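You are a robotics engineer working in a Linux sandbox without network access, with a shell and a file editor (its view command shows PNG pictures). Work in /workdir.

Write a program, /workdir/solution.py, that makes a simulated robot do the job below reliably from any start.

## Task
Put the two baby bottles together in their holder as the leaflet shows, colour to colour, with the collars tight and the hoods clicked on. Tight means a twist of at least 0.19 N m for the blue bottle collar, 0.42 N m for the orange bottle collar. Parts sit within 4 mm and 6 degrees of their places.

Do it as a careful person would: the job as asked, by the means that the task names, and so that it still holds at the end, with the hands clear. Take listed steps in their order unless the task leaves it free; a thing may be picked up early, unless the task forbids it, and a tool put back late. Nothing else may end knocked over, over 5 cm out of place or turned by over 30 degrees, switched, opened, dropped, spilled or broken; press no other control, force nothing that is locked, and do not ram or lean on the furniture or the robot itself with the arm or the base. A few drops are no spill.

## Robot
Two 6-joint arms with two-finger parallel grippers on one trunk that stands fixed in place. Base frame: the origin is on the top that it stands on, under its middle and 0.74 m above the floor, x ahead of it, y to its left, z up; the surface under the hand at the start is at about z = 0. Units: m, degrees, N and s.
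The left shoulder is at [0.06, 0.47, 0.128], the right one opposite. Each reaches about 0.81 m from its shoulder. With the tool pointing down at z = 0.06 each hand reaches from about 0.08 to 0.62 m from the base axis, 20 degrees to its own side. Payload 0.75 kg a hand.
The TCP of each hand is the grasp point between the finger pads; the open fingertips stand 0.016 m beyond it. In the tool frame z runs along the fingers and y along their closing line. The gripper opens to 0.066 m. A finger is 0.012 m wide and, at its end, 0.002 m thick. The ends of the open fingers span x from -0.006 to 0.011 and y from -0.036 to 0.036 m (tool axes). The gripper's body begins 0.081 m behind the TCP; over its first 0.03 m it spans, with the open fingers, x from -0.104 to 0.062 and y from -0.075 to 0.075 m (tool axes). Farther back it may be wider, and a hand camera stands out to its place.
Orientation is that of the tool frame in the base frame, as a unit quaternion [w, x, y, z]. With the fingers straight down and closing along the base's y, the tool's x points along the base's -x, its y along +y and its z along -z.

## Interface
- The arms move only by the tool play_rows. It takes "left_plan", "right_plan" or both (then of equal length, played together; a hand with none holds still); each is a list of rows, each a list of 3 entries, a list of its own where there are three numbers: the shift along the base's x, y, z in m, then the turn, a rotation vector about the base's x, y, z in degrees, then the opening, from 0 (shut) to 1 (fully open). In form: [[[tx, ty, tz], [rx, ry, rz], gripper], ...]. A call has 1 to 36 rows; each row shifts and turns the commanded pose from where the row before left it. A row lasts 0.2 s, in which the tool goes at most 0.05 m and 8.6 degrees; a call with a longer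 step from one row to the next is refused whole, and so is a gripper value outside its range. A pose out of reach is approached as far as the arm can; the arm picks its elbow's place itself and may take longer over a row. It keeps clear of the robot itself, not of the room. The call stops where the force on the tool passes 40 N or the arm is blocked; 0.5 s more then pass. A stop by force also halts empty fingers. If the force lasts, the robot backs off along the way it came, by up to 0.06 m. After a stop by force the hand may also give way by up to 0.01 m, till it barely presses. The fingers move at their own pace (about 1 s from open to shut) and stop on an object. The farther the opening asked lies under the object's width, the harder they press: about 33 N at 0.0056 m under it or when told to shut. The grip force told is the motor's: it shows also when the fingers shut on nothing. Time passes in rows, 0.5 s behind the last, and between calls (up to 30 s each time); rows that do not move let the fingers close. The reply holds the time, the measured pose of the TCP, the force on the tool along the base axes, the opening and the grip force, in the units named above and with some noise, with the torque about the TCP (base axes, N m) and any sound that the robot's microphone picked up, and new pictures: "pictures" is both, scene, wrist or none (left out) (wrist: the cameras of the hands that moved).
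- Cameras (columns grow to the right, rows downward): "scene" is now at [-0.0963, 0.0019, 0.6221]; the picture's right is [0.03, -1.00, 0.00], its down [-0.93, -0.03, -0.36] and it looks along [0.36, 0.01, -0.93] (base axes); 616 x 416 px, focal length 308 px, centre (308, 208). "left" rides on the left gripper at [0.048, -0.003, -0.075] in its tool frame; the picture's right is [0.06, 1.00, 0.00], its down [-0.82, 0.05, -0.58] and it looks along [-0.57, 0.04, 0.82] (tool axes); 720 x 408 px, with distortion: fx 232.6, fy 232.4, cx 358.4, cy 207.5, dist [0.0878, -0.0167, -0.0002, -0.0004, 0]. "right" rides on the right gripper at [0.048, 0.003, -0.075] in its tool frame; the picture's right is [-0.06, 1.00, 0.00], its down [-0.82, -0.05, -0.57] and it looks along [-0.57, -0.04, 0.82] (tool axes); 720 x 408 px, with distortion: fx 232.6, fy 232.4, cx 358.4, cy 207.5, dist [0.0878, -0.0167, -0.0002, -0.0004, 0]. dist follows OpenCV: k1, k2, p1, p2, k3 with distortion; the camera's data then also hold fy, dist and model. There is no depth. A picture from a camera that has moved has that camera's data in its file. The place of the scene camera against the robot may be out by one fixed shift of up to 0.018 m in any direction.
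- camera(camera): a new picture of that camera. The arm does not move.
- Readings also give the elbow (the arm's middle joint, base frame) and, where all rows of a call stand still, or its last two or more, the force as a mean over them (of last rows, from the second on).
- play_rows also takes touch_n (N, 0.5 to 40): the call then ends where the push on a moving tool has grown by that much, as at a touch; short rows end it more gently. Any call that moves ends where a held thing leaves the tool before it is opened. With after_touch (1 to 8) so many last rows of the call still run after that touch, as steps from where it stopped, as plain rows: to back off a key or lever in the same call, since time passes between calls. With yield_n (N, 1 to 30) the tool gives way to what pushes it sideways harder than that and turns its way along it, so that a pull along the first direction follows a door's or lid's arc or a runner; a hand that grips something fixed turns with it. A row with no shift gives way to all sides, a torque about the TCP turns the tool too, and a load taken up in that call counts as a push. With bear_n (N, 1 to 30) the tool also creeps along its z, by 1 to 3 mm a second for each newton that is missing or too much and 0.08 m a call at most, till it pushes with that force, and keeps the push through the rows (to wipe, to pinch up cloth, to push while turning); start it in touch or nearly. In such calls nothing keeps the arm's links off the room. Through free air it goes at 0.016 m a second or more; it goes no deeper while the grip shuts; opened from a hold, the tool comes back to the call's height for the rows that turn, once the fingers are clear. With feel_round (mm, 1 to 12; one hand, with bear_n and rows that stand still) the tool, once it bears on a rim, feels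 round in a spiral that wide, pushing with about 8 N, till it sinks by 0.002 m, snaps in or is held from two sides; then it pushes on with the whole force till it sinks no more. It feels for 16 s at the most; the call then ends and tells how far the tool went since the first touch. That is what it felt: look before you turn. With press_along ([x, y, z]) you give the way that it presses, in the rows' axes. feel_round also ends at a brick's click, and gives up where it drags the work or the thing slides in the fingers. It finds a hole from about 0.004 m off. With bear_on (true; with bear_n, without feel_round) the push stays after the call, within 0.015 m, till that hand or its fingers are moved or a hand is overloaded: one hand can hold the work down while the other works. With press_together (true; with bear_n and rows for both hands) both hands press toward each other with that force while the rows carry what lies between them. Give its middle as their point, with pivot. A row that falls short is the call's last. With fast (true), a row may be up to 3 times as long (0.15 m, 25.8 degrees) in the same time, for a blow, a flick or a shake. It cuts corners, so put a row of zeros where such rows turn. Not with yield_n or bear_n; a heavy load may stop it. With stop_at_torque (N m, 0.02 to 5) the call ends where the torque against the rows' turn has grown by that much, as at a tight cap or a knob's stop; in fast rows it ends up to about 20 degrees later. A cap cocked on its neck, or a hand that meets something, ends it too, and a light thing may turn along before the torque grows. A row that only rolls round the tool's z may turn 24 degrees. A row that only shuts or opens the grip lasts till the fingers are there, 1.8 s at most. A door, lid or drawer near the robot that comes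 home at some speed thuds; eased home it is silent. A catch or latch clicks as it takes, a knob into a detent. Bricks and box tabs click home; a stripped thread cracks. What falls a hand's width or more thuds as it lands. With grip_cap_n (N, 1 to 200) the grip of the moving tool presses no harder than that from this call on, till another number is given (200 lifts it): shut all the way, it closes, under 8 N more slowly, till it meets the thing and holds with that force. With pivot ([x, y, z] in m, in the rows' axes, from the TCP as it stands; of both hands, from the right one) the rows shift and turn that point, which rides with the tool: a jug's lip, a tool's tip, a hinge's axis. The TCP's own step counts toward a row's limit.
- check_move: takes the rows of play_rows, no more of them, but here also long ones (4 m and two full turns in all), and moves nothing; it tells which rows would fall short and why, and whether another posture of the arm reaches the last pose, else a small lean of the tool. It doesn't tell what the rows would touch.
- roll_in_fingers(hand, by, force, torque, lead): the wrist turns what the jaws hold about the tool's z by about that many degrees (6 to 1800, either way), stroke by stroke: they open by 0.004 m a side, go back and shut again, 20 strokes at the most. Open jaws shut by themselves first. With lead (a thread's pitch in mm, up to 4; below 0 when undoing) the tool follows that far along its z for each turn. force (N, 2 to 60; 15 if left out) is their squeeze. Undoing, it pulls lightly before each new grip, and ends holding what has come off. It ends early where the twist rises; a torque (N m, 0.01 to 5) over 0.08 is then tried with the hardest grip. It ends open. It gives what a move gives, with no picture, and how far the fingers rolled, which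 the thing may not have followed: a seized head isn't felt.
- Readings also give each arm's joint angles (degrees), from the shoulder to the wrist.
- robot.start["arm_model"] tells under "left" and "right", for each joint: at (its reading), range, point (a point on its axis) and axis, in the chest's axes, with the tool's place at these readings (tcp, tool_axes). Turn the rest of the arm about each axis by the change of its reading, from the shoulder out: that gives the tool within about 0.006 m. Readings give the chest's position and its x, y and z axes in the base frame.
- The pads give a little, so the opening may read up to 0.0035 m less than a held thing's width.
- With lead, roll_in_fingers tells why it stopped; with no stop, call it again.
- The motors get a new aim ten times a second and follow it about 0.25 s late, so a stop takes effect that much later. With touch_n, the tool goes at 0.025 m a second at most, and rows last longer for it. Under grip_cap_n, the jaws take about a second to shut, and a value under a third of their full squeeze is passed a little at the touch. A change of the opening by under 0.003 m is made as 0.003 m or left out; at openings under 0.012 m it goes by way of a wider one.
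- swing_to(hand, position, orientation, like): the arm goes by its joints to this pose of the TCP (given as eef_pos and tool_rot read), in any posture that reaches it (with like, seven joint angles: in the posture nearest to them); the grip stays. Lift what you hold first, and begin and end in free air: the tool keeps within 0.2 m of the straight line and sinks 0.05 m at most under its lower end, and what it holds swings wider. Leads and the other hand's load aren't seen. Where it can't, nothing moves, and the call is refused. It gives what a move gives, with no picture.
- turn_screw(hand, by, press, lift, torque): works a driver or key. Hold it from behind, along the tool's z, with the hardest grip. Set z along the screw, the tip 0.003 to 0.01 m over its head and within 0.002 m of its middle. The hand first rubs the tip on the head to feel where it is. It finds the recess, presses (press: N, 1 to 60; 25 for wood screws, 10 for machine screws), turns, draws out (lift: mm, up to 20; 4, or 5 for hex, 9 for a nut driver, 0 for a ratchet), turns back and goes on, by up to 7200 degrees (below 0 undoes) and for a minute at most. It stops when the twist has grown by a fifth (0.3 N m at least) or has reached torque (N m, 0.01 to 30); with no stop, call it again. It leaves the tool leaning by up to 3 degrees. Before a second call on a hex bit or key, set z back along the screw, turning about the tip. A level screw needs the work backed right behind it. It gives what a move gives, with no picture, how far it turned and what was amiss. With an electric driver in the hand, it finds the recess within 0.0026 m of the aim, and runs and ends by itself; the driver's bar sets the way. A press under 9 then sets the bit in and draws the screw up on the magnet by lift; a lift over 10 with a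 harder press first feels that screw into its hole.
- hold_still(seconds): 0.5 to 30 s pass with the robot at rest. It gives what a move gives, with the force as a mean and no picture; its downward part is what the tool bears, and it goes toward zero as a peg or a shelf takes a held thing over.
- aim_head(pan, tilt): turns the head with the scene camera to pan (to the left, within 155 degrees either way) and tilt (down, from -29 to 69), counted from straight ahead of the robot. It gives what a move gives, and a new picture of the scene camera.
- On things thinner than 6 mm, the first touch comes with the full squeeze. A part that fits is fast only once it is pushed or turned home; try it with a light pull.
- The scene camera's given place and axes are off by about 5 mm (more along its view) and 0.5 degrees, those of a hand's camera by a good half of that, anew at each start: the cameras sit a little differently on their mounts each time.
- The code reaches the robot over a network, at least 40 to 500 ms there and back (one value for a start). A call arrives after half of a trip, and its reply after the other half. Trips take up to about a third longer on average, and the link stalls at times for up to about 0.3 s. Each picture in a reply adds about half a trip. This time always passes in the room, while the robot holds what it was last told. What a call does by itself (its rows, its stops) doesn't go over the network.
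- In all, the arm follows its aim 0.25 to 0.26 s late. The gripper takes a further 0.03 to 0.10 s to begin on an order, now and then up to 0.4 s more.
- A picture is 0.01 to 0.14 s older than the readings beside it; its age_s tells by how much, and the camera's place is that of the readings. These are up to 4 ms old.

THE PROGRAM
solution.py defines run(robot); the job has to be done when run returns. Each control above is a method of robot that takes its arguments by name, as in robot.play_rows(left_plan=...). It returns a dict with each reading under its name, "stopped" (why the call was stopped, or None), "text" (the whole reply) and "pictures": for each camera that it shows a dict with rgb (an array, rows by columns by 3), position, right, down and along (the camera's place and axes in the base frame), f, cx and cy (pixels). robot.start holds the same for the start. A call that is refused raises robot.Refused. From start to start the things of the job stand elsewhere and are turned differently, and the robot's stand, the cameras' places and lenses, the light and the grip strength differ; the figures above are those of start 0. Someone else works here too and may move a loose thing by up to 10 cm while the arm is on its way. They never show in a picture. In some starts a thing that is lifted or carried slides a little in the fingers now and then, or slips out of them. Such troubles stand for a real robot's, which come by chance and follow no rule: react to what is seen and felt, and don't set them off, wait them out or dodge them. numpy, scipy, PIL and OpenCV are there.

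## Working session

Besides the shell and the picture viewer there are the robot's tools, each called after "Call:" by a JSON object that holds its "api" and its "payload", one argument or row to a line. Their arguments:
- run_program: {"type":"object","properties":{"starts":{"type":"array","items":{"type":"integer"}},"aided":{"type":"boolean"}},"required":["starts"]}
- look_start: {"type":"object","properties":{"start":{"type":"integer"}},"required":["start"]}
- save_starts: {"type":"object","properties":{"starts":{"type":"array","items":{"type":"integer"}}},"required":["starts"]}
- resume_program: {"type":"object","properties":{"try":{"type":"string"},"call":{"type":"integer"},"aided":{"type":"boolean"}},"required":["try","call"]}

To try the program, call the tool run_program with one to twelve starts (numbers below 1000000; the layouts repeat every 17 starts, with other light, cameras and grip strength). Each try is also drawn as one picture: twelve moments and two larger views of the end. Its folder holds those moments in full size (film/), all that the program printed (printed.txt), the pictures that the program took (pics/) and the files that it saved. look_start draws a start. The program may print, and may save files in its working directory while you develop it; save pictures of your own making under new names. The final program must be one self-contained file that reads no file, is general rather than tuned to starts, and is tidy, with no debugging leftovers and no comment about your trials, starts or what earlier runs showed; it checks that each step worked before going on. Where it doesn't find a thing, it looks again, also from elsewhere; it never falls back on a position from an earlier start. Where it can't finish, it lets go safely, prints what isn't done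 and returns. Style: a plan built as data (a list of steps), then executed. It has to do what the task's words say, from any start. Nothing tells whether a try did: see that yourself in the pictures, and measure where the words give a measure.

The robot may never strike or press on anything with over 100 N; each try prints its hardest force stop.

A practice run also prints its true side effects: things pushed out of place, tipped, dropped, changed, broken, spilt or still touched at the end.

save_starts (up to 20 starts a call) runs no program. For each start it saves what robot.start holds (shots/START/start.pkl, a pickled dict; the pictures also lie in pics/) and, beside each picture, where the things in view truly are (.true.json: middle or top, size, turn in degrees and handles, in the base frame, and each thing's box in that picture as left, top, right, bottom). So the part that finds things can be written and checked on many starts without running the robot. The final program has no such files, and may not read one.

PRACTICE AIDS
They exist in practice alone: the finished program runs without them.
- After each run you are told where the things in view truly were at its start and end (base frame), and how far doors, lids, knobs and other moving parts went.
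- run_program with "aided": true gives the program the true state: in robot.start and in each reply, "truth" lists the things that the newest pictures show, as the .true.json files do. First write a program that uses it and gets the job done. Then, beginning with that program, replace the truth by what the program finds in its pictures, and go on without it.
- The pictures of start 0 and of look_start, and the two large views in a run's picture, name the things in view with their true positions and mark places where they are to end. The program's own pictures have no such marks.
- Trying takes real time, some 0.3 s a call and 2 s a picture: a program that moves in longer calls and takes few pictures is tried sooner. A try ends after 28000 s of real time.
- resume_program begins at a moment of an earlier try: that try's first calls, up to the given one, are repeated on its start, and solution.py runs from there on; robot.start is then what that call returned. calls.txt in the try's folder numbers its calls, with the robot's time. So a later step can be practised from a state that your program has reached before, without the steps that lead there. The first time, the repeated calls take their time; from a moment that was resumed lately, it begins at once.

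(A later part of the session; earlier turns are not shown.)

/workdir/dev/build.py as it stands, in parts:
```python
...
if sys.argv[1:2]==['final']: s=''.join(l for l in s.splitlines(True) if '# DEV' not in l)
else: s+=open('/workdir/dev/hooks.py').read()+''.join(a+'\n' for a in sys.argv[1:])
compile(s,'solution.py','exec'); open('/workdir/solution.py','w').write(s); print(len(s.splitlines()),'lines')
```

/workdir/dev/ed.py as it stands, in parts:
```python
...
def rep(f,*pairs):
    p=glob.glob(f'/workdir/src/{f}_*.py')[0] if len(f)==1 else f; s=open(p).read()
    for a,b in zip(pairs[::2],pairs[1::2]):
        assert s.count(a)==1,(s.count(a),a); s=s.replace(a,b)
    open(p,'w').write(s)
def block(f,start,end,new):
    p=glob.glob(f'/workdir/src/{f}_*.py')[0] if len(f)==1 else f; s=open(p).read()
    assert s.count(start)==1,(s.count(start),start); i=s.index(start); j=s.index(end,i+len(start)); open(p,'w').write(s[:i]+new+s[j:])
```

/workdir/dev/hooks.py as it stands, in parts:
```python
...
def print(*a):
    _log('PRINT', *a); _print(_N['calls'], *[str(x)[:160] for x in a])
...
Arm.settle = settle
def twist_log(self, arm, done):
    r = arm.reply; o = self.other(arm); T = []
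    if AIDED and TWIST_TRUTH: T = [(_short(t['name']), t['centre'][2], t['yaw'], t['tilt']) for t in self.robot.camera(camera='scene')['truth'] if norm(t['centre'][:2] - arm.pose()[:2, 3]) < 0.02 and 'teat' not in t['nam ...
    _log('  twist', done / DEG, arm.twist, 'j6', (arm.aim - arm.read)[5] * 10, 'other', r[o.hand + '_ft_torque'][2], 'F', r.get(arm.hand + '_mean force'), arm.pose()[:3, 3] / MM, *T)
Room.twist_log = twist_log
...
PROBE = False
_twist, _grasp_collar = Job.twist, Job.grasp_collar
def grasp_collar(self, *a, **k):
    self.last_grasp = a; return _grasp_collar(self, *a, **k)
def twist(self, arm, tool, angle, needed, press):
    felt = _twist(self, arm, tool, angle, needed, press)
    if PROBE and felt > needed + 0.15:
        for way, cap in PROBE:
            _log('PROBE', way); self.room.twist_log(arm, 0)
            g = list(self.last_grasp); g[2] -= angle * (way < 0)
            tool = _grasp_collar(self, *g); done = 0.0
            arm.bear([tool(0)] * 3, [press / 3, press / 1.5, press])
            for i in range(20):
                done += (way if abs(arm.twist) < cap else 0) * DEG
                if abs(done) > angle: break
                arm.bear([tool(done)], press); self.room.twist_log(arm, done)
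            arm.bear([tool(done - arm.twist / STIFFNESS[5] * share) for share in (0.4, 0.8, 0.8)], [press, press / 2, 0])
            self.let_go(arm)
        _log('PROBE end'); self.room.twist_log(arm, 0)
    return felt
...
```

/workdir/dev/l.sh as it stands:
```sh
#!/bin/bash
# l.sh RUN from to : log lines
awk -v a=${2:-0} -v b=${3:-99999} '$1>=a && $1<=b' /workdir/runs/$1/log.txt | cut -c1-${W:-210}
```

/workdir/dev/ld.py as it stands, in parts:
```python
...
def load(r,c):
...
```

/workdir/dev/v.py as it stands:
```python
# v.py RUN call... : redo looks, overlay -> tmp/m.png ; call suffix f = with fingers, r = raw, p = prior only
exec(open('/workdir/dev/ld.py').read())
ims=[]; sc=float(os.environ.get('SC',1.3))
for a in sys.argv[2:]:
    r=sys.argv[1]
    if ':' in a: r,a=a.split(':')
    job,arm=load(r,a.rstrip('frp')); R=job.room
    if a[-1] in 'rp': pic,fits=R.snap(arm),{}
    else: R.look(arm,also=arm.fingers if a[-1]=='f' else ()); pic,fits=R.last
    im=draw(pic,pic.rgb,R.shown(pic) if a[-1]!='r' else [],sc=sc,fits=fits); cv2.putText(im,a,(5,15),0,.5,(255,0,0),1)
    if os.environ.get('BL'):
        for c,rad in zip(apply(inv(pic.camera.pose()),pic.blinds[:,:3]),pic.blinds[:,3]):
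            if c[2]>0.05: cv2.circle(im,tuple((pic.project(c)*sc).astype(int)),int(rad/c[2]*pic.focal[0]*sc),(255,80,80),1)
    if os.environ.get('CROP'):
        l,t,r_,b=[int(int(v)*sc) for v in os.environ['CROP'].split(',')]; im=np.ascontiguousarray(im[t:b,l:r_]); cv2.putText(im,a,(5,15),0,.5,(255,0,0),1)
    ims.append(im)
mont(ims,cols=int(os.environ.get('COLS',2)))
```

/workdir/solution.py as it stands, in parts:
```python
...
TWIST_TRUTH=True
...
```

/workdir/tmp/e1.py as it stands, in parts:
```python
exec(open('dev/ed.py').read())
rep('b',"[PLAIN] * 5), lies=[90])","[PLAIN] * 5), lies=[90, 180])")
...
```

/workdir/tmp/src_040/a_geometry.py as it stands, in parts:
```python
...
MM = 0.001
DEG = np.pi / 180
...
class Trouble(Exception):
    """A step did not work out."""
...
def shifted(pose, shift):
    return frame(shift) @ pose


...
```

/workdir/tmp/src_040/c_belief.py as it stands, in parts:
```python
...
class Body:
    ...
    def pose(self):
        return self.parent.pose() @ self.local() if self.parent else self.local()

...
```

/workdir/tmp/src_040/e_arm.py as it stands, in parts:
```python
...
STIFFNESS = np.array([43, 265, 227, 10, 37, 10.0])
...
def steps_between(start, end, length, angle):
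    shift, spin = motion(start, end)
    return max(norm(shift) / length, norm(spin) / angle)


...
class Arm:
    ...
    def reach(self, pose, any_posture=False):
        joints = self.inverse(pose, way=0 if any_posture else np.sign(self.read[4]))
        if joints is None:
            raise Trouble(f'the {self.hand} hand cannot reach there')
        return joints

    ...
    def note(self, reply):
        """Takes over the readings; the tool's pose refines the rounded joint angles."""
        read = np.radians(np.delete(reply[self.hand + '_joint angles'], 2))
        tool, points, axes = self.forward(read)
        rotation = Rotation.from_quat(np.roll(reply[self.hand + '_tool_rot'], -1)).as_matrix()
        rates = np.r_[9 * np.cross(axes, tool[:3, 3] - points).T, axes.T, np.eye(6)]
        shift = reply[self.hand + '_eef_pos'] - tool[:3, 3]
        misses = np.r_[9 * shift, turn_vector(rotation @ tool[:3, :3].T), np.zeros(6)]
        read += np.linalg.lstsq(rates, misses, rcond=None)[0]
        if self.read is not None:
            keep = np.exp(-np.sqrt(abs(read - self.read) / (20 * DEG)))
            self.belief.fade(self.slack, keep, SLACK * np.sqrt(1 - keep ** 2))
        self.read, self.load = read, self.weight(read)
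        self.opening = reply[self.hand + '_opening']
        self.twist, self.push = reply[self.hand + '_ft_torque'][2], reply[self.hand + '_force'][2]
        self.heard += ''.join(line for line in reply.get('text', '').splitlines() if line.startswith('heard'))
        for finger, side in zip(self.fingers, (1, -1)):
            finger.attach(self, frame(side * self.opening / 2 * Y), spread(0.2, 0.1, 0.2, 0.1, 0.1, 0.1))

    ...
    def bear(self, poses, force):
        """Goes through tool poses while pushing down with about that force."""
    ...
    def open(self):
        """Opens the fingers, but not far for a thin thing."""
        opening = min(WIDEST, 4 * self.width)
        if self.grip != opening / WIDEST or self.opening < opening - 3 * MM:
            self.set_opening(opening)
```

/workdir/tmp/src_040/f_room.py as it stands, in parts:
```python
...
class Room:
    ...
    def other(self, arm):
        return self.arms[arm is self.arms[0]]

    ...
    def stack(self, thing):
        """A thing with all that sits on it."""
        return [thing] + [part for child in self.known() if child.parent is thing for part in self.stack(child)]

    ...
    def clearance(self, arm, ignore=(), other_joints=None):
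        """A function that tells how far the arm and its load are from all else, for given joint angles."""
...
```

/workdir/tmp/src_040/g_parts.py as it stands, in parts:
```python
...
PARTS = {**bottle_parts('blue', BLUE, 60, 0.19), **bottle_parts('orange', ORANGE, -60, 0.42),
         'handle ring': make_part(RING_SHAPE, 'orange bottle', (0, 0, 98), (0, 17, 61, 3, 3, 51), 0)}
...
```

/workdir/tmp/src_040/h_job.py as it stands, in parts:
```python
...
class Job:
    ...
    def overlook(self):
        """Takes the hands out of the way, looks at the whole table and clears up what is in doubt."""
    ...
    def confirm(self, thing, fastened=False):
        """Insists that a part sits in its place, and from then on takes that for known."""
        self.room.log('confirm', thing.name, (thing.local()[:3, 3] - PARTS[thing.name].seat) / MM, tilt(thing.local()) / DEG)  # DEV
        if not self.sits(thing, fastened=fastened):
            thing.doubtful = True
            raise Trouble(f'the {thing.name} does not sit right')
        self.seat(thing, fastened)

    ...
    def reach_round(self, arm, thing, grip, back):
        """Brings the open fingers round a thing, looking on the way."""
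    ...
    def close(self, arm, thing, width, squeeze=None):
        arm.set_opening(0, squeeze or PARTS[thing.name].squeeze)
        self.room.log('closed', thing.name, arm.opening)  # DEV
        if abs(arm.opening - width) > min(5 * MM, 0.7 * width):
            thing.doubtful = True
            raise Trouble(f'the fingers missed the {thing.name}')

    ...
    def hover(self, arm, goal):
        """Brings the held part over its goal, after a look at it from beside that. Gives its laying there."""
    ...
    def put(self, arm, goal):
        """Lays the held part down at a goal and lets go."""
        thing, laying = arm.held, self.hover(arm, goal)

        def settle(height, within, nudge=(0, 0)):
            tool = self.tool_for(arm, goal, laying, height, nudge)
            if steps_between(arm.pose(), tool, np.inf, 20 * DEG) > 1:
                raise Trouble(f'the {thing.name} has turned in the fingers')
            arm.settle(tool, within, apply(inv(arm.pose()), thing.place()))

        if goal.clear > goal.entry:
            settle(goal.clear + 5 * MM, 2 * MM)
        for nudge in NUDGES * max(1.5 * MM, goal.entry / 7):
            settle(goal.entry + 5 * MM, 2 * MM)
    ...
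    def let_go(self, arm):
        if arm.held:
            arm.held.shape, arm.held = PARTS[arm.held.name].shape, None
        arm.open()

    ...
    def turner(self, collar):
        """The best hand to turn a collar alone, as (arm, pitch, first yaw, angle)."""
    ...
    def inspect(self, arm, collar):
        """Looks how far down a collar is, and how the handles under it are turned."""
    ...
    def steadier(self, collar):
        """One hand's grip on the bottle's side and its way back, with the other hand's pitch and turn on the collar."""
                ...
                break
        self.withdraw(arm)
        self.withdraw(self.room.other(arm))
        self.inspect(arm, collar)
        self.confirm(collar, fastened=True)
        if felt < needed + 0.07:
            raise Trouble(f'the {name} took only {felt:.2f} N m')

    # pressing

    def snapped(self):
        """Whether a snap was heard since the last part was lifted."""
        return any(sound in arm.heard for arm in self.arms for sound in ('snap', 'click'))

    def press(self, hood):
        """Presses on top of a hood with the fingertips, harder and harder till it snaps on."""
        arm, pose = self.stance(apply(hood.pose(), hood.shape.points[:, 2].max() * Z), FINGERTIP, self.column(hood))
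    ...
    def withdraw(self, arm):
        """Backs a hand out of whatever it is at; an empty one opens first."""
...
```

```bash
cd /workdir && for r in 034_start130 032_start117 032_start114 032_start118 044_start366 034_start136 032_start128; do python3 - $r <<'E'
import sys
on=False;o=[]
for l in open(f'/workdir/runs/{sys.argv[1]}/log.txt'):
    if ' STEP ' in l: on='tighten orange' in l
    if on and '   twist ' in l: p=l.split(); o.append(f"{float(p[2]):.0f}:{float(p[3])*100:.0f},{-float(p[7])*100:.0f}")
print(sys.argv[1],' '.join(o))
E
done
```

```text
034_start130 5:3,-5 10:3,5 15:1,3 20:4,4 25:3,2 30:4,2 34:6,1 39:3,-5 44:5,-3 5:27,20 9:52,36 11:66,42 13:75,45 13:75,47 14:71,44 15:83,56
032_start117 5:7,15 10:5,22 15:8,25 20:45,43 23:56,38 25:68,57 27:84,70 27:89,75
032_start114 5:8,9 10:10,10 15:11,10 20:3,3 25:32,4 28:51,22 31:55,23 33:64,35 35:70,42 36:73,47 38:73,46 39:82,53
032_start118 5:4,15 10:8,11 15:5,20 20:5,13 25:9,10 30:11,7 34:7,13 39:11,8 44:23,18 5:39,31 8:57,50 10:59,57 13:75,59 13:68,66 14:84,65
044_start366 5:8,-3 10:10,4 15:7,-1 20:6,3 25:4,3 30:5,-13 34:7,-15 39:7,-0 44:23,6 5:29,28 9:41,37 12:46,19 15:40,54 18:57,37 20:61,42 22:66,58 24:65,63 26:69,66 27:74,70 28:67,61 29:71,63 31:74,68 31:68,58 33:64,56 34:63,61
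034_start136 5:8,6 10:9,1 15:12,4 20:6,7 25:9,5 29:35,27 33:54,35 35:64,34 37:66,47 39:63,47 41:62,48
032_start128 5:0,11 10:5,13 15:5,9 20:9,5 25:23,15 29:48,24 32:51,42 34:61,48 36:74,50 36:63,49 38:82,53 39:66,47 40:77,50
```

```bash
cd /workdir && for r in 045_start112 045_start117 045_start130 045_start302 045_start308 045_start371 046_start336 046_start353 044_start366; do python3 - $r <<'E'
import sys,pickle,numpy as np
d='/workdir/runs/'+sys.argv[1]
C=[int(l.split()[0]) for l in open(d+'/log.txt') if '   twist ' in l]
T={c:r['time_s'] for c,h,a,rd,p,r in pickle.load(open(d+'/log.pkl','rb'))}
G=[r[h+'_grip_force'] for c,h,a,rd,p,r in pickle.load(open(d+'/log.pkl','rb')) if c in C]
print(sys.argv[1],np.median(np.diff([T[c-1 if c not in T else c] for c in C if c in T or c-1 in T])),np.median(G))
E
done; grep -h steadier runs/044_start*/log.txt | cut -c1-90 | head -30; W=220 dev/l.sh 046_start370 55 100 | grep -v settle | cut -c1-230 | head -70
```

```text
045_start112 1.3999999999999773 nan
045_start117 2.0 nan
045_start130 2.1000000000000227 nan
045_start302 1.3999999999999773 nan
045_start308 1.6999999999999318 nan
045_start371 1.5 nan
046_start336 1.8999999999999773 nan
046_start353 1.6000000000000227 nan
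044_start366 1.3000000000000682 33.0
332 steadier 10.67 left -110 65 [42.0, 98.0, 45.0]
368 steadier 4.045 right 60 75 [10.0, -38.6, 85.0]
396 steadier 4.297 left -90 65 [20.0, 131.3, 80.0]
443 steadier 5.184 right 100 75 [10.0, -27.8, 100.0]
360 steadier 6.683 left -10 65 [35.0, 119.0, 75.0]
399 steadier 4.024 right 60 75 [10.0, -36.8, 90.0]
383 steadier 4.286 left -90 65 [20.0, 126.3, 75.0]
426 steadier 5.213 right 100 75 [10.0, -27.8, 100.0]
345 steadier 3.553 left -80 75 [10.0, 131.7, 95.0]
386 steadier 5.489 right 60 75 [20.0, -38.4, 90.0]
340 steadier 5.712 left -110 65 [28.0, 106.8, 50.0]
382 steadier 5.47 right 100 75 [10.0, -33.0, 85.0]
435 steadier 9.137 right 150 65 [20.0, -8.8, 100.0]
349 steadier 4.524 left -60 65 [28.0, 128.4, 80.0]
398 steadier 8.83 right 120 75 [10.0, -19.0, 100.0]
337 steadier 4.217 left -90 65 [20.0, 123.4, 65.0]
379 steadier 8.356 right 60 75 [10.0, -17.9, 100.0]
341 steadier 3.792 left -70 65 [20.0, 126.8, 75.0]
383 steadier 4.465 right 60 75 [10.0, -39.0, 90.0]
345 steadier 3.7 left -90 75 [10.0, 123.7, 80.0]
385 steadier 8.919 right 70 75 [35.0, -43.4, 70.0]
356 steadier 11.7 left -120 65 [42.0, 89.8, 30.0]
395 steadier 4.974 right 90 75 [10.0, -22.0, 100.0]
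56 look right n=7 obott 1.00 [0.0, -2.8, 0.5] t0.1/0; hold 0.90 [0.4, -2.0, -0.0] t0.0/0 
57 confirm orange bottle [-0.0, 1.1, 1.0] 0.1401
57 STEP 3 fit handle ring pics 18 t 109.8 cpu 11.45
57 go right [0.3, -0.43, 0.268] allowed 0 corners 2  ends 0.02281 0.1672
60 look scene n=11  
60 offer handle ring 0.7195 right pitch 20 goal None 0
61 go right [0.333, -0.219, 0.116] allowed 0 corners 2  ends 0.1672 0.05018
64 look right n=1 hring 0.96 [1.2, -2.0, 0.0] t0.0/0 yaw-0.2 
67 look right n=1 hring 0.00 [-61.8, 72.0, 8.0] t0.0/69 yaw1.8 
68 look right n=1 hring 0.00 [-61.8, 72.0, 8.0] t0.0/69 yaw1.8 
68 PRINT Trying to fit the handle ring: the handle ring is not where it was
70 STEP 3 fit handle ring pics 22 t 137.7 cpu 13.16
70 go right [0.3, -0.43, 0.268] allowed 0 corners 2  ends 0.05078 0.1672
72 look scene n=11  
73 go right [0.349, -0.309, 0.108] allowed 0 corners 2  ends 0.1666 0.06456
76 perches 0
76     guess handle ring 8 0.70 t69.0 /69 [-0.1, -2.6, 0.3]
76     guess handle ring 3 0.73 t68.9 /69 [-0.3, -2.7, 1.6]
76     guess handle ring 8 0.70 t69.0 /69 [-0.0, -2.6, 0.3]
76     guess handle ring 0.3 0.70 t69.0 /69 [-0.1, -2.6, 0.3]
76     guess handle ring 3 0.73 t69.0 /69 [-0.4, -2.8, 1.2]
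76     guess handle ring 9 0.75 t68.9 /69 [-0.5, -3.0, 2.1]
76 look right n=1 hring 0.94 [-0.1, -2.6, 0.3] t69.0/69 yaw0.2 
76 examined handle ring 0.9372 [np.float64(69.0)]
76 go right [0.3, -0.43, 0.268] allowed 0 corners 2  ends 0.06252 0.1672
77 offer handle ring 3.924 right pitch 64 goal [0.32, -0.16] 0
80 go right [0.351, -0.29, 0.084] allowed 0 corners 2  ends 0.1666 0.02469
82 look right n=2 hring 0.89 [0.0, -2.8, 0.4] t69.0/69 yaw0.2 
85 look right n=1 hring 0.79 [-0.0, -2.8, 0.4] t69.0/69 yaw0.2 
88 closed handle ring 0.0061
90 go right [0.271, -0.138, 0.06] allowed 0 corners 4  ends 0.05915 0.03783
94     guess handle ring 0.3 0.10 t0.6 /10 [-0.9, -5.1, 3.6]
94     guess handle ring 4 0.28 t2.8 /10 [0.6, -2.7, -0.4]
94     guess handle ring 8 0.64 t9.9 /10 [0.5, -2.6, 0.4]
94 look right n=6 hring 0.78 [0.5, -2.6, 0.4] t9.9/10 yaw1.3; hold 0.63 
97     guess handle ring 0.3 0.64 t0.8 /1 [0.2, -2.7, 0.8]
97     guess handle ring 4 0.66 t1.3 /1 [0.3, -2.7, 0.4]
97     guess handle ring 8 0.64 t1.4 /1 [0.2, -2.8, 0.3]
97 look right n=5 hring 0.81 [0.2, -2.7, 0.8] t0.8/1 yaw1.1; hold 0.52 
98    !! ['stopped in row 5 (right hand): the force on the tool passed its limit at 41 N (the readings are from after the stop); the commanded pose is now the measured one']
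98 PRINT Trying to fit the handle ring: stopped in row 5 (right hand): the force on the tool passed its limit at 41 N (the readings are from after the stop); the commanded pose is now the measured one
numpy/_core/fromnumeric.py:3860: RuntimeWarning: Mean of empty slice.
  return _methods._mean(a, axis=axis, dtype=dtype,
numpy/_core/_methods.py:144: RuntimeWarning: invalid value encountered in scalar divide
  ret = ret.dtype.type(ret / rcount)
numpy/_core/fromnumeric.py:3860: RuntimeWarning: Mean of empty slice.
  return _methods._mean(a, axis=axis, dtype=dtype,
numpy/_core/_methods.py:144: RuntimeWarning: invalid value encountered in scalar divide
  ret = ret.dtype.type(ret / rcount)
numpy/_core/fromnumeric.py:3860: RuntimeWarning: Mean of empty slice.
  return _methods._mean(a, axis=axis, dtype=dtype,
numpy/_core/_methods.py:144: RuntimeWarning: invalid value encountered in scalar divide
  ret = ret.dtype.type(ret / rcount)
numpy/_core/fromnumeric.py:3860: RuntimeWarning: Mean of empty slice.
  return _methods._mean(a, axis=axis, dtype=dtype,
numpy/_core/_methods.py:144: RuntimeWarning: invalid value encountered in scalar divide
  ret = ret.dtype.type(ret / rcount)
numpy/_core/fromnumeric.py:3860: RuntimeWarning: Mean of empty slice.
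  return _methods._mean(a, axis=axis, dtype=dtype,
numpy/_core/_methods.py:144: RuntimeWarning: invalid value encountered in scalar divide
  ret = ret.dtype.type(ret / rcount)
numpy/_core/fromnumeric.py:3860: RuntimeWarning: Mean of empty slice.
  return _methods._mean(a, axis=axis, dtype=dtype,
numpy/_core/_methods.py:144: RuntimeWarning: invalid value encountered in scalar divide
  ret = ret.dtype.type(ret / rcount)
numpy/_core/fromnumeric.py:3860: RuntimeWarning: Mean of empty slice.
  return _methods._mean(a, axis=axis, dtype=dtype,
numpy/_core/_methods.py:144: RuntimeWarning: invalid value encountered in scalar divide
  ret = ret.dtype.type(ret / rcount)
numpy/_core/fromnumeric.py:3860: RuntimeWarning: Mean of empty slice.
  return _methods._mean(a, axis=axis, dtype=dtype,
numpy/_core/_methods.py:144: RuntimeWarning: invalid value encountered in scalar divide
  ret = ret.dtype.type(ret / rcount)
```

```bash
cd /workdir && W=200 dev/l.sh 046_start370 94 112 | grep -v guess | cut -c1-200 | head -30; python3 - <<'E' 2>/dev/null
import pickle,numpy as np
np.set_printoptions(precision=1,suppress=True,linewidth=200)
for c,h,a,rd,p,r in pickle.load(open('/workdir/runs/046_start370/log.pkl','rb')):
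    if 92<=c<=99 and h=='right': print(c,np.degrees(a),np.degrees(rd),p[:3,3]*1000,r['right_force'],round(np.degrees(np.arccos(-p[2,2]))),round(p[2,1],2))
E
rm -f tmp/m.png; python3 dev/v.py 046_start370 94 97 >/dev/null 2>&1; ls runs/046_start370/film | head -20
```

```text
94 look right n=6 hring 0.78 [0.5, -2.6, 0.4] t9.9/10 yaw1.3; hold 0.63 
95   settle 1 calls [0.27, -0.14, 0.055] miss [-1.2, -0.6, -1.2]
96   settle 1 calls [0.27, -0.14, 0.035] miss [-0.9, -0.6, 1.4]
97 look right n=5 hring 0.81 [0.2, -2.7, 0.8] t0.8/1 yaw1.1; hold 0.52 
97   settle 0 calls [0.269, -0.14, 0.033] miss [-0.6, -0.5, 2.3]
98    !! ['stopped in row 5 (right hand): the force on the tool passed its limit at 41 N (the readings are from after the stop); the commanded pose is now the measured one']
98 PRINT Trying to fit the handle ring: stopped in row 5 (right hand): the force on the tool passed its limit at 41 N (the readings are from after the stop); the commanded pose is now the measured one
101 go right [0.28, -0.08, 0.12] allowed 0 corners 2  ends 0.05344 0.07901
92 [ 52.8  -7.5 142.2  -8.2 -12.4   1.5] [ 52.6  -6.3 142.2  -9.3 -11.9   2.3] [ 294.  -145.5  106.5] [7.9, 7.5, -3.3] 56 -0.11
93 [ 55.1   5.5 149.2  -4.8 -38.9   3.5] [ 55.2   6.  149.5  -4.6 -38.6   3.4] [ 269.4 -138.9   57.9] [0.7, 0.8, 0.5] 63 0.0
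95 [ 55.7  13.7 152.4  -1.5 -59.7   1.6] [ 55.9  14.1 152.7  -1.1 -59.1   1.3] [ 268.3 -141.    53.6] [-0.1, -0.9, -3.9] 73 0.0
96 [ 55.5  19.6 151.7  -1.5 -65.1   1.3] [ 55.6  19.7 152.2  -1.5 -64.8   1.3] [ 268.6 -141.    36.2] [-4.8, -7.8, 4.1] 73 0.01
98 [ 55.7  22.6 151.3  -1.3 -68.5   0.8] [ 55.6  20.7 152.1  -1.6 -67.8   1.1] [ 269.6 -139.4   39.4] [0.2, -0.8, -3.7] 75 0.0
99 [ 55.6  20.7 152.1  -1.6 -67.8   1.1] [ 55.6  20.7 152.1  -1.6 -67.6   1.1] [ 269.7 -139.4   39.1] [0.3, 0.1, -3.6] 75 0.0
00_0s.png
01_142s.png
02_333s.png
03_664s.png
04_693s.png
05_705s.png
06_713s.png
07_737s.png
08_746s.png
09_753s.png
10_755s.png
11_791s.png
```

```bash
cd /workdir && grep -n "def clearance" -A32 src/f_room.py; grep -n "def go" -A48 src/f_room.py
```

```text
262:    def clearance(self, arm, ignore=(), other_joints=None):
263-        """A function that tells how far the arm and its load are from all else, for given joint angles."""
264-        carried, other = self.stack(arm.held) if arm.held else [], self.other(arm)
265-        tree = cKDTree(np.concatenate([FIXED] + self.clouds([*ignore, *carried])))
266-        load = np.concatenate([np.zeros((0, 3))] + [apply(inv(arm.pose()) @ thing.pose(), thing.shape.cloud[::9])
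267-                                                    for thing in carried if thing not in ignore])
268-        balls = np.r_[MAST, other.spheres(other.joints() if other_joints is None else other_joints)]
269-
270-        def gap(joints):
271-            spheres = np.r_[arm.spheres(joints), np.c_[apply(arm.forward(joints)[0], load), np.full(len(load), 2 * MM)]]
272-            centres = spheres[:, :3]
273-            apart = [tree.query(centres, distance_upper_bound=0.1)[0], FARTHEST - centres[:, 0],
274-                     centres[:, 2] + 0.02 * (spheres[:, 3] < 12 * MM),
275-                     (norm(centres[:, None] - balls[:, :3], axis=2) - balls[:, 3]).min(1)]
276-            return (np.min(apart, 0) - spheres[:, 3]).min()
277-
278-        return gap
279-
280-    def way(self, arm, start, goal):
281-        """The corners of a clear way between two joint positions: a plain, low one, or else a detour."""
282-        gap = self.clearance(arm)
283-        ends = [(arm.forward(joints)[0][:3, 3], gap(joints)) for joints in (start, goal)]
284-
285-        def raised(joints, height, farthest=0.58):
286-            tool = arm.forward(joints)[0]
287-            tool[2, 3] = max(tool[2, 3], height)
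288-            wrist = apply(tool, -HAND * Z) - arm.shoulder
289-            out = min(norm(wrist[:2]), np.sqrt(max(farthest ** 2 - wrist[2] ** 2, 0.04)))
290-            tool[:2, 3] += unit(wrist[:2]) * out - wrist[:2]
291-            found = arm.inverse(tool)
292-            return joints if found is None else found
293-
294-        def shortfall(joints):
312:    def go(self, arm, pose):
313-        arm.bound_for = pose
314-        arm.travel(self.way(arm, arm.joints(), arm.reach(pose, any_posture=True)))
315-
316-    def park(self, arm):
317-        pose = frame(arm.shoulder + [0.24, -0.04 * arm.side, 0.14], pointing(-10 * DEG * arm.side))
318-        if norm(arm.pose()[:3, 3] - pose[:3, 3]) > 0.03:
319-            self.go(arm, pose)
320-            arm.aim_sure = False  # the small errors of relative rows add up
321-
322-
```

```bash
cd /workdir && export OMP_NUM_THREADS=1 && grep -n "def twist\|def tighten\|has turned in" src/h_job.py && python3 - <<'E'
exec(open('dev/ed.py').read())
block('h',"    def twist(self, arm","    # pressing",'''    def twist(self, arm, tool, angle, press, ample, lag, taken):
        """Turns a grasped collar bit by bit till it has taken an ample twist. Gives the twist that it has taken."""
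        done = 0.0
        arm.bear([tool(0)] * 3, [press / 3, press / 1.5, press])
        while done < angle and taken < ample:
            done, before = done + max(1.38 * ample - max(arm.twist, 0.1), 0.02) / STIFFNESS[5], arm.time
            arm.bear([tool(done)], press)
            taken += max(arm.twist - taken, 0) * (1 - np.exp((before - arm.time) / lag))
            self.room.twist_log(arm, done, taken)  # DEV
        arm.bear([tool(done - arm.twist / STIFFNESS[5] * share) for share in (0.4, 0.8, 0.8)], [press, press / 2, 0])
        self.let_go(arm)
        return taken

    def tighten(self, name):
        """Tightens a collar while the other hand holds the bottle or, where it cannot, while pressing hard."""
        collar, needed, taken = self.things[name], PARTS[name].twist, 0.0
        bottle, ample = collar.parent, needed + 0.32
        lag = 55 if self.things['handle ring'].parent is bottle else 5  # seconds; a ring under it yields only slowly
        self.overlook()
        if help_offered := self.steadier(collar):
            helper, grip, back, pitch, first, angle = help_offered
            arm, by, press = self.room.other(helper), min(angle, 28 * DEG), 8
            self.reach_round(helper, bottle, grip, back)
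        else:
            arm, pitch, first, angle = self.turner(collar)
            helper, by, press = None, min(angle, 60 * DEG), 32
        for _ in range(round(200 * DEG / by)):
            if helper:
                helper.open()
                self.close(helper, bottle, PARTS[bottle.name].width)
            tool = self.grasp_collar(arm, collar, first - (angle - by) / 2, pitch)
            taken = self.twist(arm, tool, by, press, ample, lag, taken)
            if taken >= ample:
                break
        self.withdraw(arm)
        self.withdraw(self.room.other(arm))
        self.inspect(arm, collar)
        self.confirm(collar, fastened=True)
        if taken < needed + 0.07:
            raise Trouble(f'the {name} took only {taken:.2f} N m')

''')
rep('e',"        self.opening = reply[self.hand + '_opening']\n","        self.opening, self.time = reply[self.hand + '_opening'], reply['time_s']\n")
rep('h',"""        thing, laying = arm.held, self.hover(arm, goal)

""","""        thing, laying = arm.held, self.hover(arm, goal)
        gap = self.room.clearance(arm, self.room.stack(thing))

""","""            if steps_between(arm.pose(), tool, np.inf, 20 * DEG) > 1:
""","""            cramped = not goal.target and gap(arm.reach(shifted(tool, -height * Z))) < -3 * MM
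            if cramped or steps_between(arm.pose(), tool, np.inf, 20 * DEG) > 1:
""")
s=open('dev/hooks.py').read()
s=s.replace("def twist_log(self, arm, done):","def twist_log(self, arm, done, taken=0):").replace("'F', r.get(arm.hand + '_mean force'), arm.pose()","'taken', taken, 'F', r.get(arm.hand + '_mean force'), arm.pose()")
s=s.replace("""def twist(self, arm, tool, angle, needed, press):
    felt = _twist(self, arm, tool, angle, needed, press)
    if PROBE and felt > needed + 0.15:""","""def twist(self, arm, tool, angle, press, ample, lag, taken):
    felt = _twist(self, arm, tool, angle, press, ample, lag, taken)
    if PROBE and felt >= ample:""")
s=s.replace("if AIDED and TWIST_TRUTH: T =","_N['tw'] = _N.get('tw', 0) + 1\n    if AIDED and TWIST_TRUTH and _N['tw'] % TWIST_TRUTH == 0: T =")
open('dev/hooks.py','w').write(s)
E
grep -n "def twist" -B3 -A48 src/h_job.py | tail -12; awk 'length>120 && !/# DEV/{print FILENAME": "FNR}' src/*.py
python3 dev/build.py "TWIST_TRUTH=4"
```

```text
388:                raise Trouble(f'the {thing.name} has turned in the fingers')
565:    def twist(self, arm, tool, angle, needed, press):
580:    def tighten(self, name):
604-        self.confirm(collar, fastened=True)
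605-        if taken < needed + 0.07:
606-            raise Trouble(f'the {name} took only {taken:.2f} N m')
607-
608-    # pressing
609-
610-    def snapped(self):
611-        """Whether a snap was heard since the last part was lifted."""
612-        return any(sound in arm.heard for arm in self.arms for sound in ('snap', 'click'))
613-
614-    def press(self, hood):
615-        """Presses on top of a hood with the fingertips, harder and harder till it snaps on."""
2181 lines
```

Call:
{"api": "run_program", "payload": {
  "starts": [366,325,369,340,343,345,313,348,117],
  "aided": true
}}

```text
start 366: the program ran to its end; ended at 1737 s after 879 calls; force stops 0; side effects: none; picture: runs/047_start366/film.png
truly, at the start (base frame, m): bottle holder middle [0.286, 0.189, 0.015], turned 75.0 degrees; blue baby bottle middle [0.153, 0.044, 0.058], turned -18.0 degrees; bottle teat middle [0.171, 0.226, 0.021], turned 68.0 degrees; orange baby bottle middle [0.0, -0.104, 0.058], turned -147.0 degrees; bottle teat middle [0.308, -0.166, 0.021], turned 43.0 degrees; orange handle ring middle [0.216, -0.392, 0.025], turned -32.0 degrees; blue bottle collar middle [0.214, -0.119, 0.009], turned 79.0 degrees; blue bottle hood middle [0.13, 0.331, 0.022], turned -143.0 degrees; orange bottle collar middle [0.064, 0.093, 0.009], turned 162.0 degrees; orange bottle hood middle [0.096, -0.266, 0.022], turned 133.0 degrees; leaflet middle [0.486, 0.006, 0.133], turned -86.0 degrees; mug middle [0.53, 0.57, 0.048], turned -50.0 degrees
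truly, at the end (base frame, m): bottle holder middle [0.284, 0.194, 0.015], turned 74.0 degrees; blue baby bottle middle [0.299, 0.251, 0.064], turned 123.0 degrees; orange baby bottle middle [0.268, 0.137, 0.064], turned 149.0 degrees; orange handle ring middle [0.267, 0.137, 0.085], turned 74.0 degrees; blue bottle collar middle [0.299, 0.251, 0.119], turned -133.0 degrees; blue bottle hood middle [0.299, 0.251, 0.143], turned -98.0 degrees; orange bottle collar middle [0.268, 0.137, 0.118], turned 83.0 degrees; orange bottle hood middle [0.268, 0.137, 0.143], turned 150.0 degrees; mug middle [0.53, 0.57, 0.048], turned -50.0 degrees
292 Trying to fit the orange collar: the orange collar has moved
879 Both bottles are put together.
879 pics 164 real 2232 cpu 127

start 325: the program ran to its end; ended at 1790 s after 789 calls; force stops 0; side effects: none; picture: runs/047_start325/film.png
truly, at the start (base frame, m): bottle holder middle [0.158, 0.047, 0.015], turned 99.0 degrees; blue baby bottle middle [0.024, 0.12, 0.058], turned 76.0 degrees; bottle teat middle [0.276, 0.097, 0.021], turned -133.0 degrees; orange baby bottle middle [0.041, -0.168, 0.058], turned 0.0 degrees; bottle teat middle [0.238, -0.211, 0.021], turned -121.0 degrees; orange handle ring middle [0.43, -0.283, 0.025], turned 179.0 degrees; blue bottle collar middle [-0.007, -0.322, 0.009], turned -41.0 degrees; blue bottle hood middle [0.212, 0.222, 0.022], turned -106.0 degrees; orange bottle collar middle [0.272, 0.332, 0.009], turned 72.0 degrees; orange bottle hood middle [0.123, -0.337, 0.022], turned -132.0 degrees; leaflet middle [0.461, 0.058, 0.133], turned -93.0 degrees
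truly, at the end (base frame, m): bottle holder middle [0.159, 0.047, 0.015], turned 99.0 degrees; blue baby bottle middle [0.151, 0.106, 0.064], turned 16.0 degrees; orange baby bottle middle [0.169, -0.013, 0.064], turned -1.0 degrees; orange handle ring middle [0.169, -0.014, 0.085], turned -81.0 degrees; blue bottle collar middle [0.151, 0.106, 0.119], turned -13.0 degrees; blue bottle hood middle [0.151, 0.106, 0.143], turned -130.0 degrees; orange bottle collar middle [0.169, -0.013, 0.118], turned 8.0 degrees; orange bottle hood middle [0.169, -0.013, 0.143], turned -107.0 degrees; mug middle [0.53, 0.52, 0.048], turned -50.0 degrees; leaflet middle [0.461, 0.058, 0.133], turned -93.0 degrees
197 Trying to fit the blue collar: the blue collar cannot be put down in this grip
247 Trying to fit the blue collar: the blue collar does not sit right
288 Trying to fit the blue collar: the blue teat is not in its place
723 Trying to fit the orange hood: the orange hood has moved
789 Both bottles are put together.
789 pics 164 real 1995 cpu 134

start 369: the program ran to its end; ended at 1368 s after 631 calls; force stops 0; side effects: none; picture: runs/047_start369/film.png
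truly, at the start (base frame, m): bottle holder middle [0.243, 0.025, 0.015], turned 110.0 degrees; blue baby bottle middle [0.047, 0.275, 0.058], turned 137.0 degrees; bottle teat middle [0.06, 0.165, 0.021], turned -73.0 degrees; orange baby bottle middle [0.42, -0.332, 0.058], turned -110.0 degrees; bottle teat middle [0.063, -0.201, 0.021], turned 127.0 degrees; orange handle ring middle [0.265, -0.259, 0.025], turned 70.0 degrees; blue bottle collar middle [0.127, -0.296, 0.009], turned -52.0 degrees; blue bottle hood middle [0.114, 0.042, 0.022], turned 159.0 degrees; orange bottle collar middle [0.268, 0.206, 0.009], turned 148.0 degrees; orange bottle hood middle [0.211, -0.392, 0.022], turned -16.0 degrees; leaflet middle [0.492, 0.043, 0.133], turned -96.0 degrees
truly, at the end (base frame, m): bottle holder middle [0.244, 0.025, 0.015], turned 110.0 degrees; blue baby bottle middle [0.224, 0.081, 0.064], turned 91.0 degrees; orange baby bottle middle [0.265, -0.031, 0.064], turned -59.0 degrees; orange handle ring middle [0.265, -0.031, 0.085], turned 108.0 degrees; blue bottle collar middle [0.224, 0.081, 0.119], turned -83.0 degrees; blue bottle hood middle [0.224, 0.081, 0.143], turned -152.0 degrees; orange bottle collar middle [0.265, -0.031, 0.118], turned 107.0 degrees; orange bottle hood middle [0.265, -0.031, 0.143], turned 17.0 degrees; mug middle [0.53, 0.52, 0.048], turned -50.0 degrees
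631 Both bottles are put together.
631 pics 123 real 1591 cpu 93

start 340: the program ran to its end; ended at 1320 s after 654 calls; force stops 0; side effects: none; picture: runs/047_start340/film.png
truly, at the start (base frame, m): bottle holder middle [0.133, -0.049, 0.015], turned -91.0 degrees; blue baby bottle middle [0.117, 0.133, 0.058], turned 179.0 degrees; bottle teat middle [0.097, 0.241, 0.021], turned 99.0 degrees; orange baby bottle middle [0.24, -0.238, 0.058], turned 61.0 degrees; bottle teat middle [0.014, -0.147, 0.021], turned 0.0 degrees; orange handle ring middle [0.157, -0.336, 0.025], turned -180.0 degrees; blue bottle collar middle [0.245, -0.15, 0.009], turned -111.0 degrees; blue bottle hood middle [0.247, 0.182, 0.022], turned 15.0 degrees; orange bottle collar middle [0.151, 0.319, 0.009], turned -113.0 degrees; orange bottle hood middle [-0.003, -0.253, 0.022], turned 128.0 degrees; leaflet middle [0.405, -0.119, 0.133], turned -88.0 degrees; mug middle [0.48, 0.47, 0.048], turned -50.0 degrees
truly, at the end (base frame, m): bottle holder middle [0.135, -0.049, 0.015], turned -92.0 degrees; blue baby bottle middle [0.137, 0.011, 0.064], turned 106.0 degrees; orange baby bottle middle [0.133, -0.109, 0.064], turned 91.0 degrees; bottle teat middle [0.134, -0.109, 0.137], turned -62.0 degrees; orange handle ring middle [0.133, -0.109, 0.085], turned -92.0 degrees; blue bottle collar middle [0.137, 0.011, 0.119], turned 180.0 degrees; blue bottle hood middle [0.137, 0.011, 0.143], turned -3.0 degrees; orange bottle collar middle [0.133, -0.109, 0.118], turned 80.0 degrees; orange bottle hood middle [0.133, -0.109, 0.143], turned 103.0 degrees; mug middle [0.48, 0.47, 0.048], turned -50.0 degrees; leaflet middle [0.405, -0.119, 0.133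], turned -88.0 degrees
654 Both bottles are put together.
654 pics 137 real 1548 cpu 107

start 343: the program ran to its end; ended at 1310 s after 637 calls; force stops 0; side effects: none; picture: runs/047_start343/film.png
truly, at the start (base frame, m): bottle holder middle [0.175, -0.029, 0.015], turned 102.0 degrees; blue baby bottle middle [0.077, 0.231, 0.058], turned -172.0 degrees; bottle teat middle [0.323, 0.273, 0.021], turned -180.0 degrees; orange baby bottle middle [0.315, -0.087, 0.058], turned 165.0 degrees; bottle teat middle [0.208, 0.135, 0.021], turned -7.0 degrees; orange handle ring middle [0.218, -0.243, 0.025], turned 173.0 degrees; blue bottle collar middle [0.22, -0.464, 0.009], turned -30.0 degrees; blue bottle hood middle [0.24, 0.274, 0.022], turned 40.0 degrees; orange bottle collar middle [0.311, 0.102, 0.009], turned 94.0 degrees; orange bottle hood middle [0.063, -0.21, 0.022], turned 36.0 degrees; leaflet middle [0.491, -0.05, 0.133], turned -97.0 degrees
truly, at the end (base frame, m): bottle holder middle [0.176, -0.029, 0.015], turned 102.0 degrees; blue baby bottle middle [0.164, 0.03, 0.064], turned 129.0 degrees; orange baby bottle middle [0.187, -0.086, 0.064], turned 169.0 degrees; bottle teat middle [0.188, -0.086, 0.137], turned -35.0 degrees; orange handle ring middle [0.187, -0.087, 0.085], turned -78.0 degrees; blue bottle collar middle [0.164, 0.03, 0.119], turned 92.0 degrees; blue bottle hood middle [0.164, 0.03, 0.143], turned 7.0 degrees; orange bottle collar middle [0.187, -0.086, 0.118], turned 48.0 degrees; orange bottle hood middle [0.187, -0.086, 0.143], turned 17.0 degrees; mug middle [0.53, 0.52, 0.048], turned -50.0 degrees
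637 Both bottles are put together.
637 pics 130 real 1534 cpu 96

start 345: the program ran to its end; ended at 1387 s after 626 calls; force stops 0; side effects: none; picture: runs/047_start345/film.png
truly, at the start (base frame, m): bottle holder middle [0.174, -0.012, 0.015], turned -85.0 degrees; blue baby bottle middle [0.042, 0.118, 0.058], turned 82.0 degrees; bottle teat middle [0.282, -0.044, 0.021], turned 91.0 degrees; orange baby bottle middle [0.282, 0.072, 0.058], turned -6.0 degrees; bottle teat middle [0.075, -0.126, 0.021], turned 15.0 degrees; orange handle ring middle [0.161, -0.219, 0.025], turned -108.0 degrees; blue bottle collar middle [0.031, -0.334, 0.009], turned 180.0 degrees; blue bottle hood middle [0.256, 0.179, 0.022], turned -167.0 degrees; orange bottle collar middle [0.157, 0.25, 0.009], turned -148.0 degrees; orange bottle hood middle [0.256, -0.3, 0.022], turned 130.0 degrees; leaflet middle [0.446, 0.024, 0.133], turned -89.0 degrees
truly, at the end (base frame, m): bottle holder middle [0.175, -0.013, 0.015], turned -86.0 degrees; blue baby bottle middle [0.171, 0.046, 0.064], turned 27.0 degrees; orange baby bottle middle [0.18, -0.074, 0.064], turned -17.0 degrees; bottle teat middle [0.18, -0.074, 0.137], turned -28.0 degrees; orange handle ring middle [0.18, -0.073, 0.085], turned -88.0 degrees; blue bottle collar middle [0.171, 0.046, 0.119], turned -125.0 degrees; blue bottle hood middle [0.171, 0.046, 0.143], turned -179.0 degrees; orange bottle collar middle [0.18, -0.074, 0.118], turned -173.0 degrees; orange bottle hood middle [0.18, -0.074, 0.143], turned 163.0 degrees; mug middle [0.53, 0.52, 0.048], turned -50.0 degrees
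626 Both bottles are put together.
626 pics 122 real 1638 cpu 91

start 313: the program ran to its end; ended at 1394 s after 670 calls; force stops 0; side effects: none; picture: runs/047_start313/film.png
truly, at the start (base frame, m): bottle holder middle [0.164, 0.094, 0.015], turned -99.0 degrees; blue baby bottle middle [0.209, 0.482, 0.058], turned 166.0 degrees; bottle teat middle [0.165, 0.289, 0.021], turned 14.0 degrees; orange baby bottle middle [0.292, -0.058, 0.058], turned 18.0 degrees; bottle teat middle [0.006, -0.184, 0.021], turned -115.0 degrees; orange handle ring middle [0.108, -0.094, 0.025], turned 159.0 degrees; blue bottle collar middle [0.146, -0.188, 0.009], turned 20.0 degrees; blue bottle hood middle [0.302, 0.329, 0.022], turned 164.0 degrees; orange bottle collar middle [0.296, 0.078, 0.009], turned -179.0 degrees; orange bottle hood middle [0.037, -0.295, 0.022], turned -22.0 degrees; leaflet middle [0.461, 0.046, 0.133], turned -93.0 degrees
truly, at the end (base frame, m): bottle holder middle [0.165, 0.095, 0.015], turned -100.0 degrees; blue baby bottle middle [0.173, 0.154, 0.064], turned 39.0 degrees; orange baby bottle middle [0.155, 0.036, 0.064], turned 37.0 degrees; orange handle ring middle [0.155, 0.037, 0.085], turned 80.0 degrees; blue bottle collar middle [0.173, 0.154, 0.119], turned -44.0 degrees; blue bottle hood middle [0.173, 0.154, 0.143], turned 123.0 degrees; orange bottle collar middle [0.155, 0.036, 0.118], turned 153.0 degrees; orange bottle hood middle [0.155, 0.036, 0.143], turned -64.0 degrees; mug middle [0.53, 0.62, 0.048], turned -50.0 degrees
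106 Trying to fit the handle ring: the handle ring is not where it was
670 Both bottles are put together.
670 pics 135 real 1665 cpu 130

start 348: the program ran to its end; ended at 1428 s after 666 calls; force stops 0; side effects: none; picture: runs/047_start348/film.png
truly, at the start (base frame, m): bottle holder middle [0.244, 0.06, 0.015], turned -91.0 degrees; blue baby bottle middle [0.018, 0.302, 0.058], turned -157.0 degrees; bottle teat middle [0.167, 0.327, 0.021], turned -69.0 degrees; orange baby bottle middle [0.033, -0.164, 0.058], turned -59.0 degrees; bottle teat middle [0.124, -0.018, 0.021], turned 62.0 degrees; orange handle ring middle [0.348, -0.267, 0.025], turned -139.0 degrees; blue bottle collar middle [0.033, -0.273, 0.009], turned -34.0 degrees; blue bottle hood middle [0.037, 0.199, 0.022], turned -162.0 degrees; orange bottle collar middle [0.271, 0.392, 0.009], turned 169.0 degrees; orange bottle hood middle [0.131, -0.299, 0.022], turned 171.0 degrees; mug middle [0.53, 0.62, 0.048], turned -50.0 degrees; leaflet middle [0.454, 0.094, 0.133], turned -84.0 degrees
truly, at the end (base frame, m): bottle holder middle [0.244, 0.059, 0.015], turned -91.0 degrees; blue baby bottle middle [0.246, 0.118, 0.064], turned 168.0 degrees; orange baby bottle middle [0.244, -0.002, 0.064], turned -57.0 degrees; orange handle ring middle [0.244, -0.002, 0.085], turned -91.0 degrees; blue bottle collar middle [0.246, 0.118, 0.119], turned 6.0 degrees; blue bottle hood middle [0.246, 0.118, 0.143], turned -132.0 degrees; orange bottle collar middle [0.244, -0.002, 0.118], turned 111.0 degrees; orange bottle hood middle [0.244, -0.002, 0.143], turned -177.0 degrees; mug middle [0.53, 0.62, 0.048], turned -50.0 degrees; leaflet middle [0.454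, 0.094, 0.133], turned -84.0 degrees
666 Both bottles are put together.
666 pics 134 real 1798 cpu 98

start 117: the program ran to its end; ended at 1405 s after 632 calls; force stops 0; side effects: none; picture: runs/047_start117/film.png
truly, at the start (base frame, m): bottle holder middle [0.203, -0.032, 0.015], turned -91.0 degrees; blue baby bottle middle [0.249, 0.151, 0.058], turned -33.0 degrees; bottle teat middle [0.039, 0.138, 0.021], turned -31.0 degrees; orange baby bottle middle [0.321, -0.234, 0.058], turned 3.0 degrees; bottle teat middle [0.225, -0.233, 0.021], turned 25.0 degrees; orange handle ring middle [0.344, -0.375, 0.025], turned 114.0 degrees; blue bottle collar middle [0.083, -0.089, 0.009], turned 25.0 degrees; blue bottle hood middle [0.239, 0.261, 0.022], turned -51.0 degrees; orange bottle collar middle [0.142, 0.258, 0.009], turned -120.0 degrees; orange bottle hood middle [0.179, -0.321, 0.022], turned -100.0 degrees; leaflet middle [0.475, 0.079, 0.133], turned -101.0 degrees
truly, at the end (base frame, m): bottle holder middle [0.203, -0.033, 0.015], turned -91.0 degrees; blue baby bottle middle [0.204, 0.027, 0.064], turned -65.0 degrees; orange baby bottle middle [0.202, -0.094, 0.064], turned 29.0 degrees; bottle teat middle [0.202, -0.094, 0.137], turned 24.0 degrees; orange handle ring middle [0.203, -0.093, 0.085], turned -94.0 degrees; blue bottle collar middle [0.204, 0.027, 0.119], turned 8.0 degrees; blue bottle hood middle [0.204, 0.027, 0.143], turned -87.0 degrees; orange bottle collar middle [0.202, -0.094, 0.118], turned -156.0 degrees; orange bottle hood middle [0.202, -0.094, 0.143], turned -86.0 degrees; mug middle [0.53, 0.52, 0.048], turned -50.0 degrees; leaflet middle [0.475, 0.079, 0.133], turned -101.0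 degrees
632 Both bottles are put together.
632 pics 125 real 1663 cpu 96
```

```bash
cd /workdir && export OMP_NUM_THREADS=1; cp -r src tmp/src_047; python3 tmp/e19.py orange 047 | grep _; python3 tmp/e19.py blue 047 | grep _; cat > tmp/e22.py <<'E'
import sys,glob,re,numpy as np
for d in sorted(glob.glob(f'/workdir/runs/{sys.argv[1]}_start*')):
    on=False; S=[]; z=None; col=sys.argv[2]; c=col[0]
    for l in open(d+'/log.txt'):
        if ' STEP ' in l: on=f'tighten {col}' in l
        if not on: continue
        if 'heard' in l: print(l.strip()[:80])
        if ' closed ' in l and 'collar' in l: S.append([])
        if '   twist ' in l:
            p=l.split(); T={m[0]:(float(m[1]),int(m[2])) for m in re.findall(r"\('(\w+)', [\d.]+, (-?[\d.]+), (\d+)",l)}; a=b=t=np.nan
            if c+'bcoll' in T and c+'bbott' in T:
                r=T[c+'bbott'][0]-T[c+'bcoll'][0]
                if z is None: z=r; b0=T[c+'bbott'][0]
                a=(r-z+180)%360-180; b=(b0-T[c+'bbott'][0]+180)%360-180; t=T[c+'bbott'][1]
            S[-1].append((float(p[3]),-float(p[7]),float(p[9]),a,b,t))
    print(d[23:],' | '.join(f'n{len(s)} {s[2:,0].mean():.2f},{s[2:,1].mean():.2f} k{s[-1,2]:.2f} a{np.nanmax([*s[:,3],-99]):.0f} b{np.nanmax([*s[:,4],-99]):.0f} t{np.nanmax([*s[:,5],-1]):.0f}' for s in map(np.array,S) if len(s)>2))
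E
python3 tmp/e22.py 047 orange; python3 tmp/e22.py 047 blue
```

```text
0 047_340 126 0 -4 17.0 1.06 64
2 047_325 126 0 -11 10.0 1.01 58
3 047_343 126 0 0 17.8 1.02 62
5 047_345 126 0 -5 17.8 1.04 55
7 047_313 126 0 -1 19.0 1.03 64
8 047_348 126 0 -14 31.0 1.03 69
9 047_366 126 0 -49 17.0 1.02 70
12 047_369 126 0 -5 17.0 1.01 56
15 047_117 126 0 -2 17.0 1.02 55
0 047_340 127 0 -9 0.0 0.69 9
2 047_325 127 0 0 1.0 0.66 5
3 047_343 127 0 -6 0.0 0.68 8
5 047_345 127 0 -5 0.0 0.66 8
7 047_313 127 0 7 13.0 0.72 8
8 047_348 127 0 -8 0.0 0.67 8
9 047_366 127 0 -6 -5.0 0.36 78
12 047_369 127 0 -9 0.0 0.62 9
15 047_117 127 0 -16 0.0 0.66 12
117 n18 0.79,0.70 k0.31 a6 b0 t1 | n37 0.96,0.87 k0.74 a17 b2 t2
313 n23 0.85,0.69 k0.36 a7 b10 t1 | n41 0.98,0.91 k0.74 a17 b12 t1
325 n16 0.79,0.63 k0.28 a7 b3 t1 | n42 0.94,0.86 k0.75 a20 b5 t1
340 n20 0.84,0.70 k0.31 a9 b5 t1 | n44 0.98,0.83 k0.74 a20 b7 t2
343 n34 0.92,0.89 k0.53 a11 b3 t2 | n28 0.97,0.89 k0.74 a15 b6 t2
345 n27 0.89,0.81 k0.47 a11 b1 t1 | n28 0.98,0.86 k0.74 a18 b2 t2
348 n9 0.56,0.51 k0.11 a3 b6 t0 | n14 0.70,0.60 k0.29 a13 b11 t1 | n26 0.89,0.80 k0.59 a27 b13 t1 | n20 0.97,0.82 k0.74 a32 b14 t1
366 n6 0.08,0.06 k0.01 a22 b0 t1 | n11 0.66,0.55 k0.16 a38 b4 t1 | n33 0.91,0.77 k0.59 a52 b15 t1 | n20 0.99,0.90 k0.74 a56 b16 t1
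369 n25 0.88,0.68 k0.43 a12 b1 t1 | n31 0.98,0.76 k0.74 a21 b2 t1
117 n12 0.47,0.36 k0.56 a8 b1 t1
313 n8 0.64,0.51 k0.57 a0 b0 t2
325 n5 0.66,0.46 k0.52 a0 b0 t1
340 n9 0.52,0.38 k0.52 a3 b0 t1
343 n8 0.59,0.40 k0.54 a1 b0 t1
345 n8 0.55,0.37 k0.53 a0 b2 t1
348 n8 0.54,0.35 k0.52 a2 b0 t1
366 n25 0.29,-0.00 k0.34 a1 b46 t1 | n27 0.32,-0.01 k0.36 a1 b107 t0 | n26 0.30,0.01 k0.36 a2 b160 t0
369 n9 0.50,0.34 k0.52 a3 b1 t1
```

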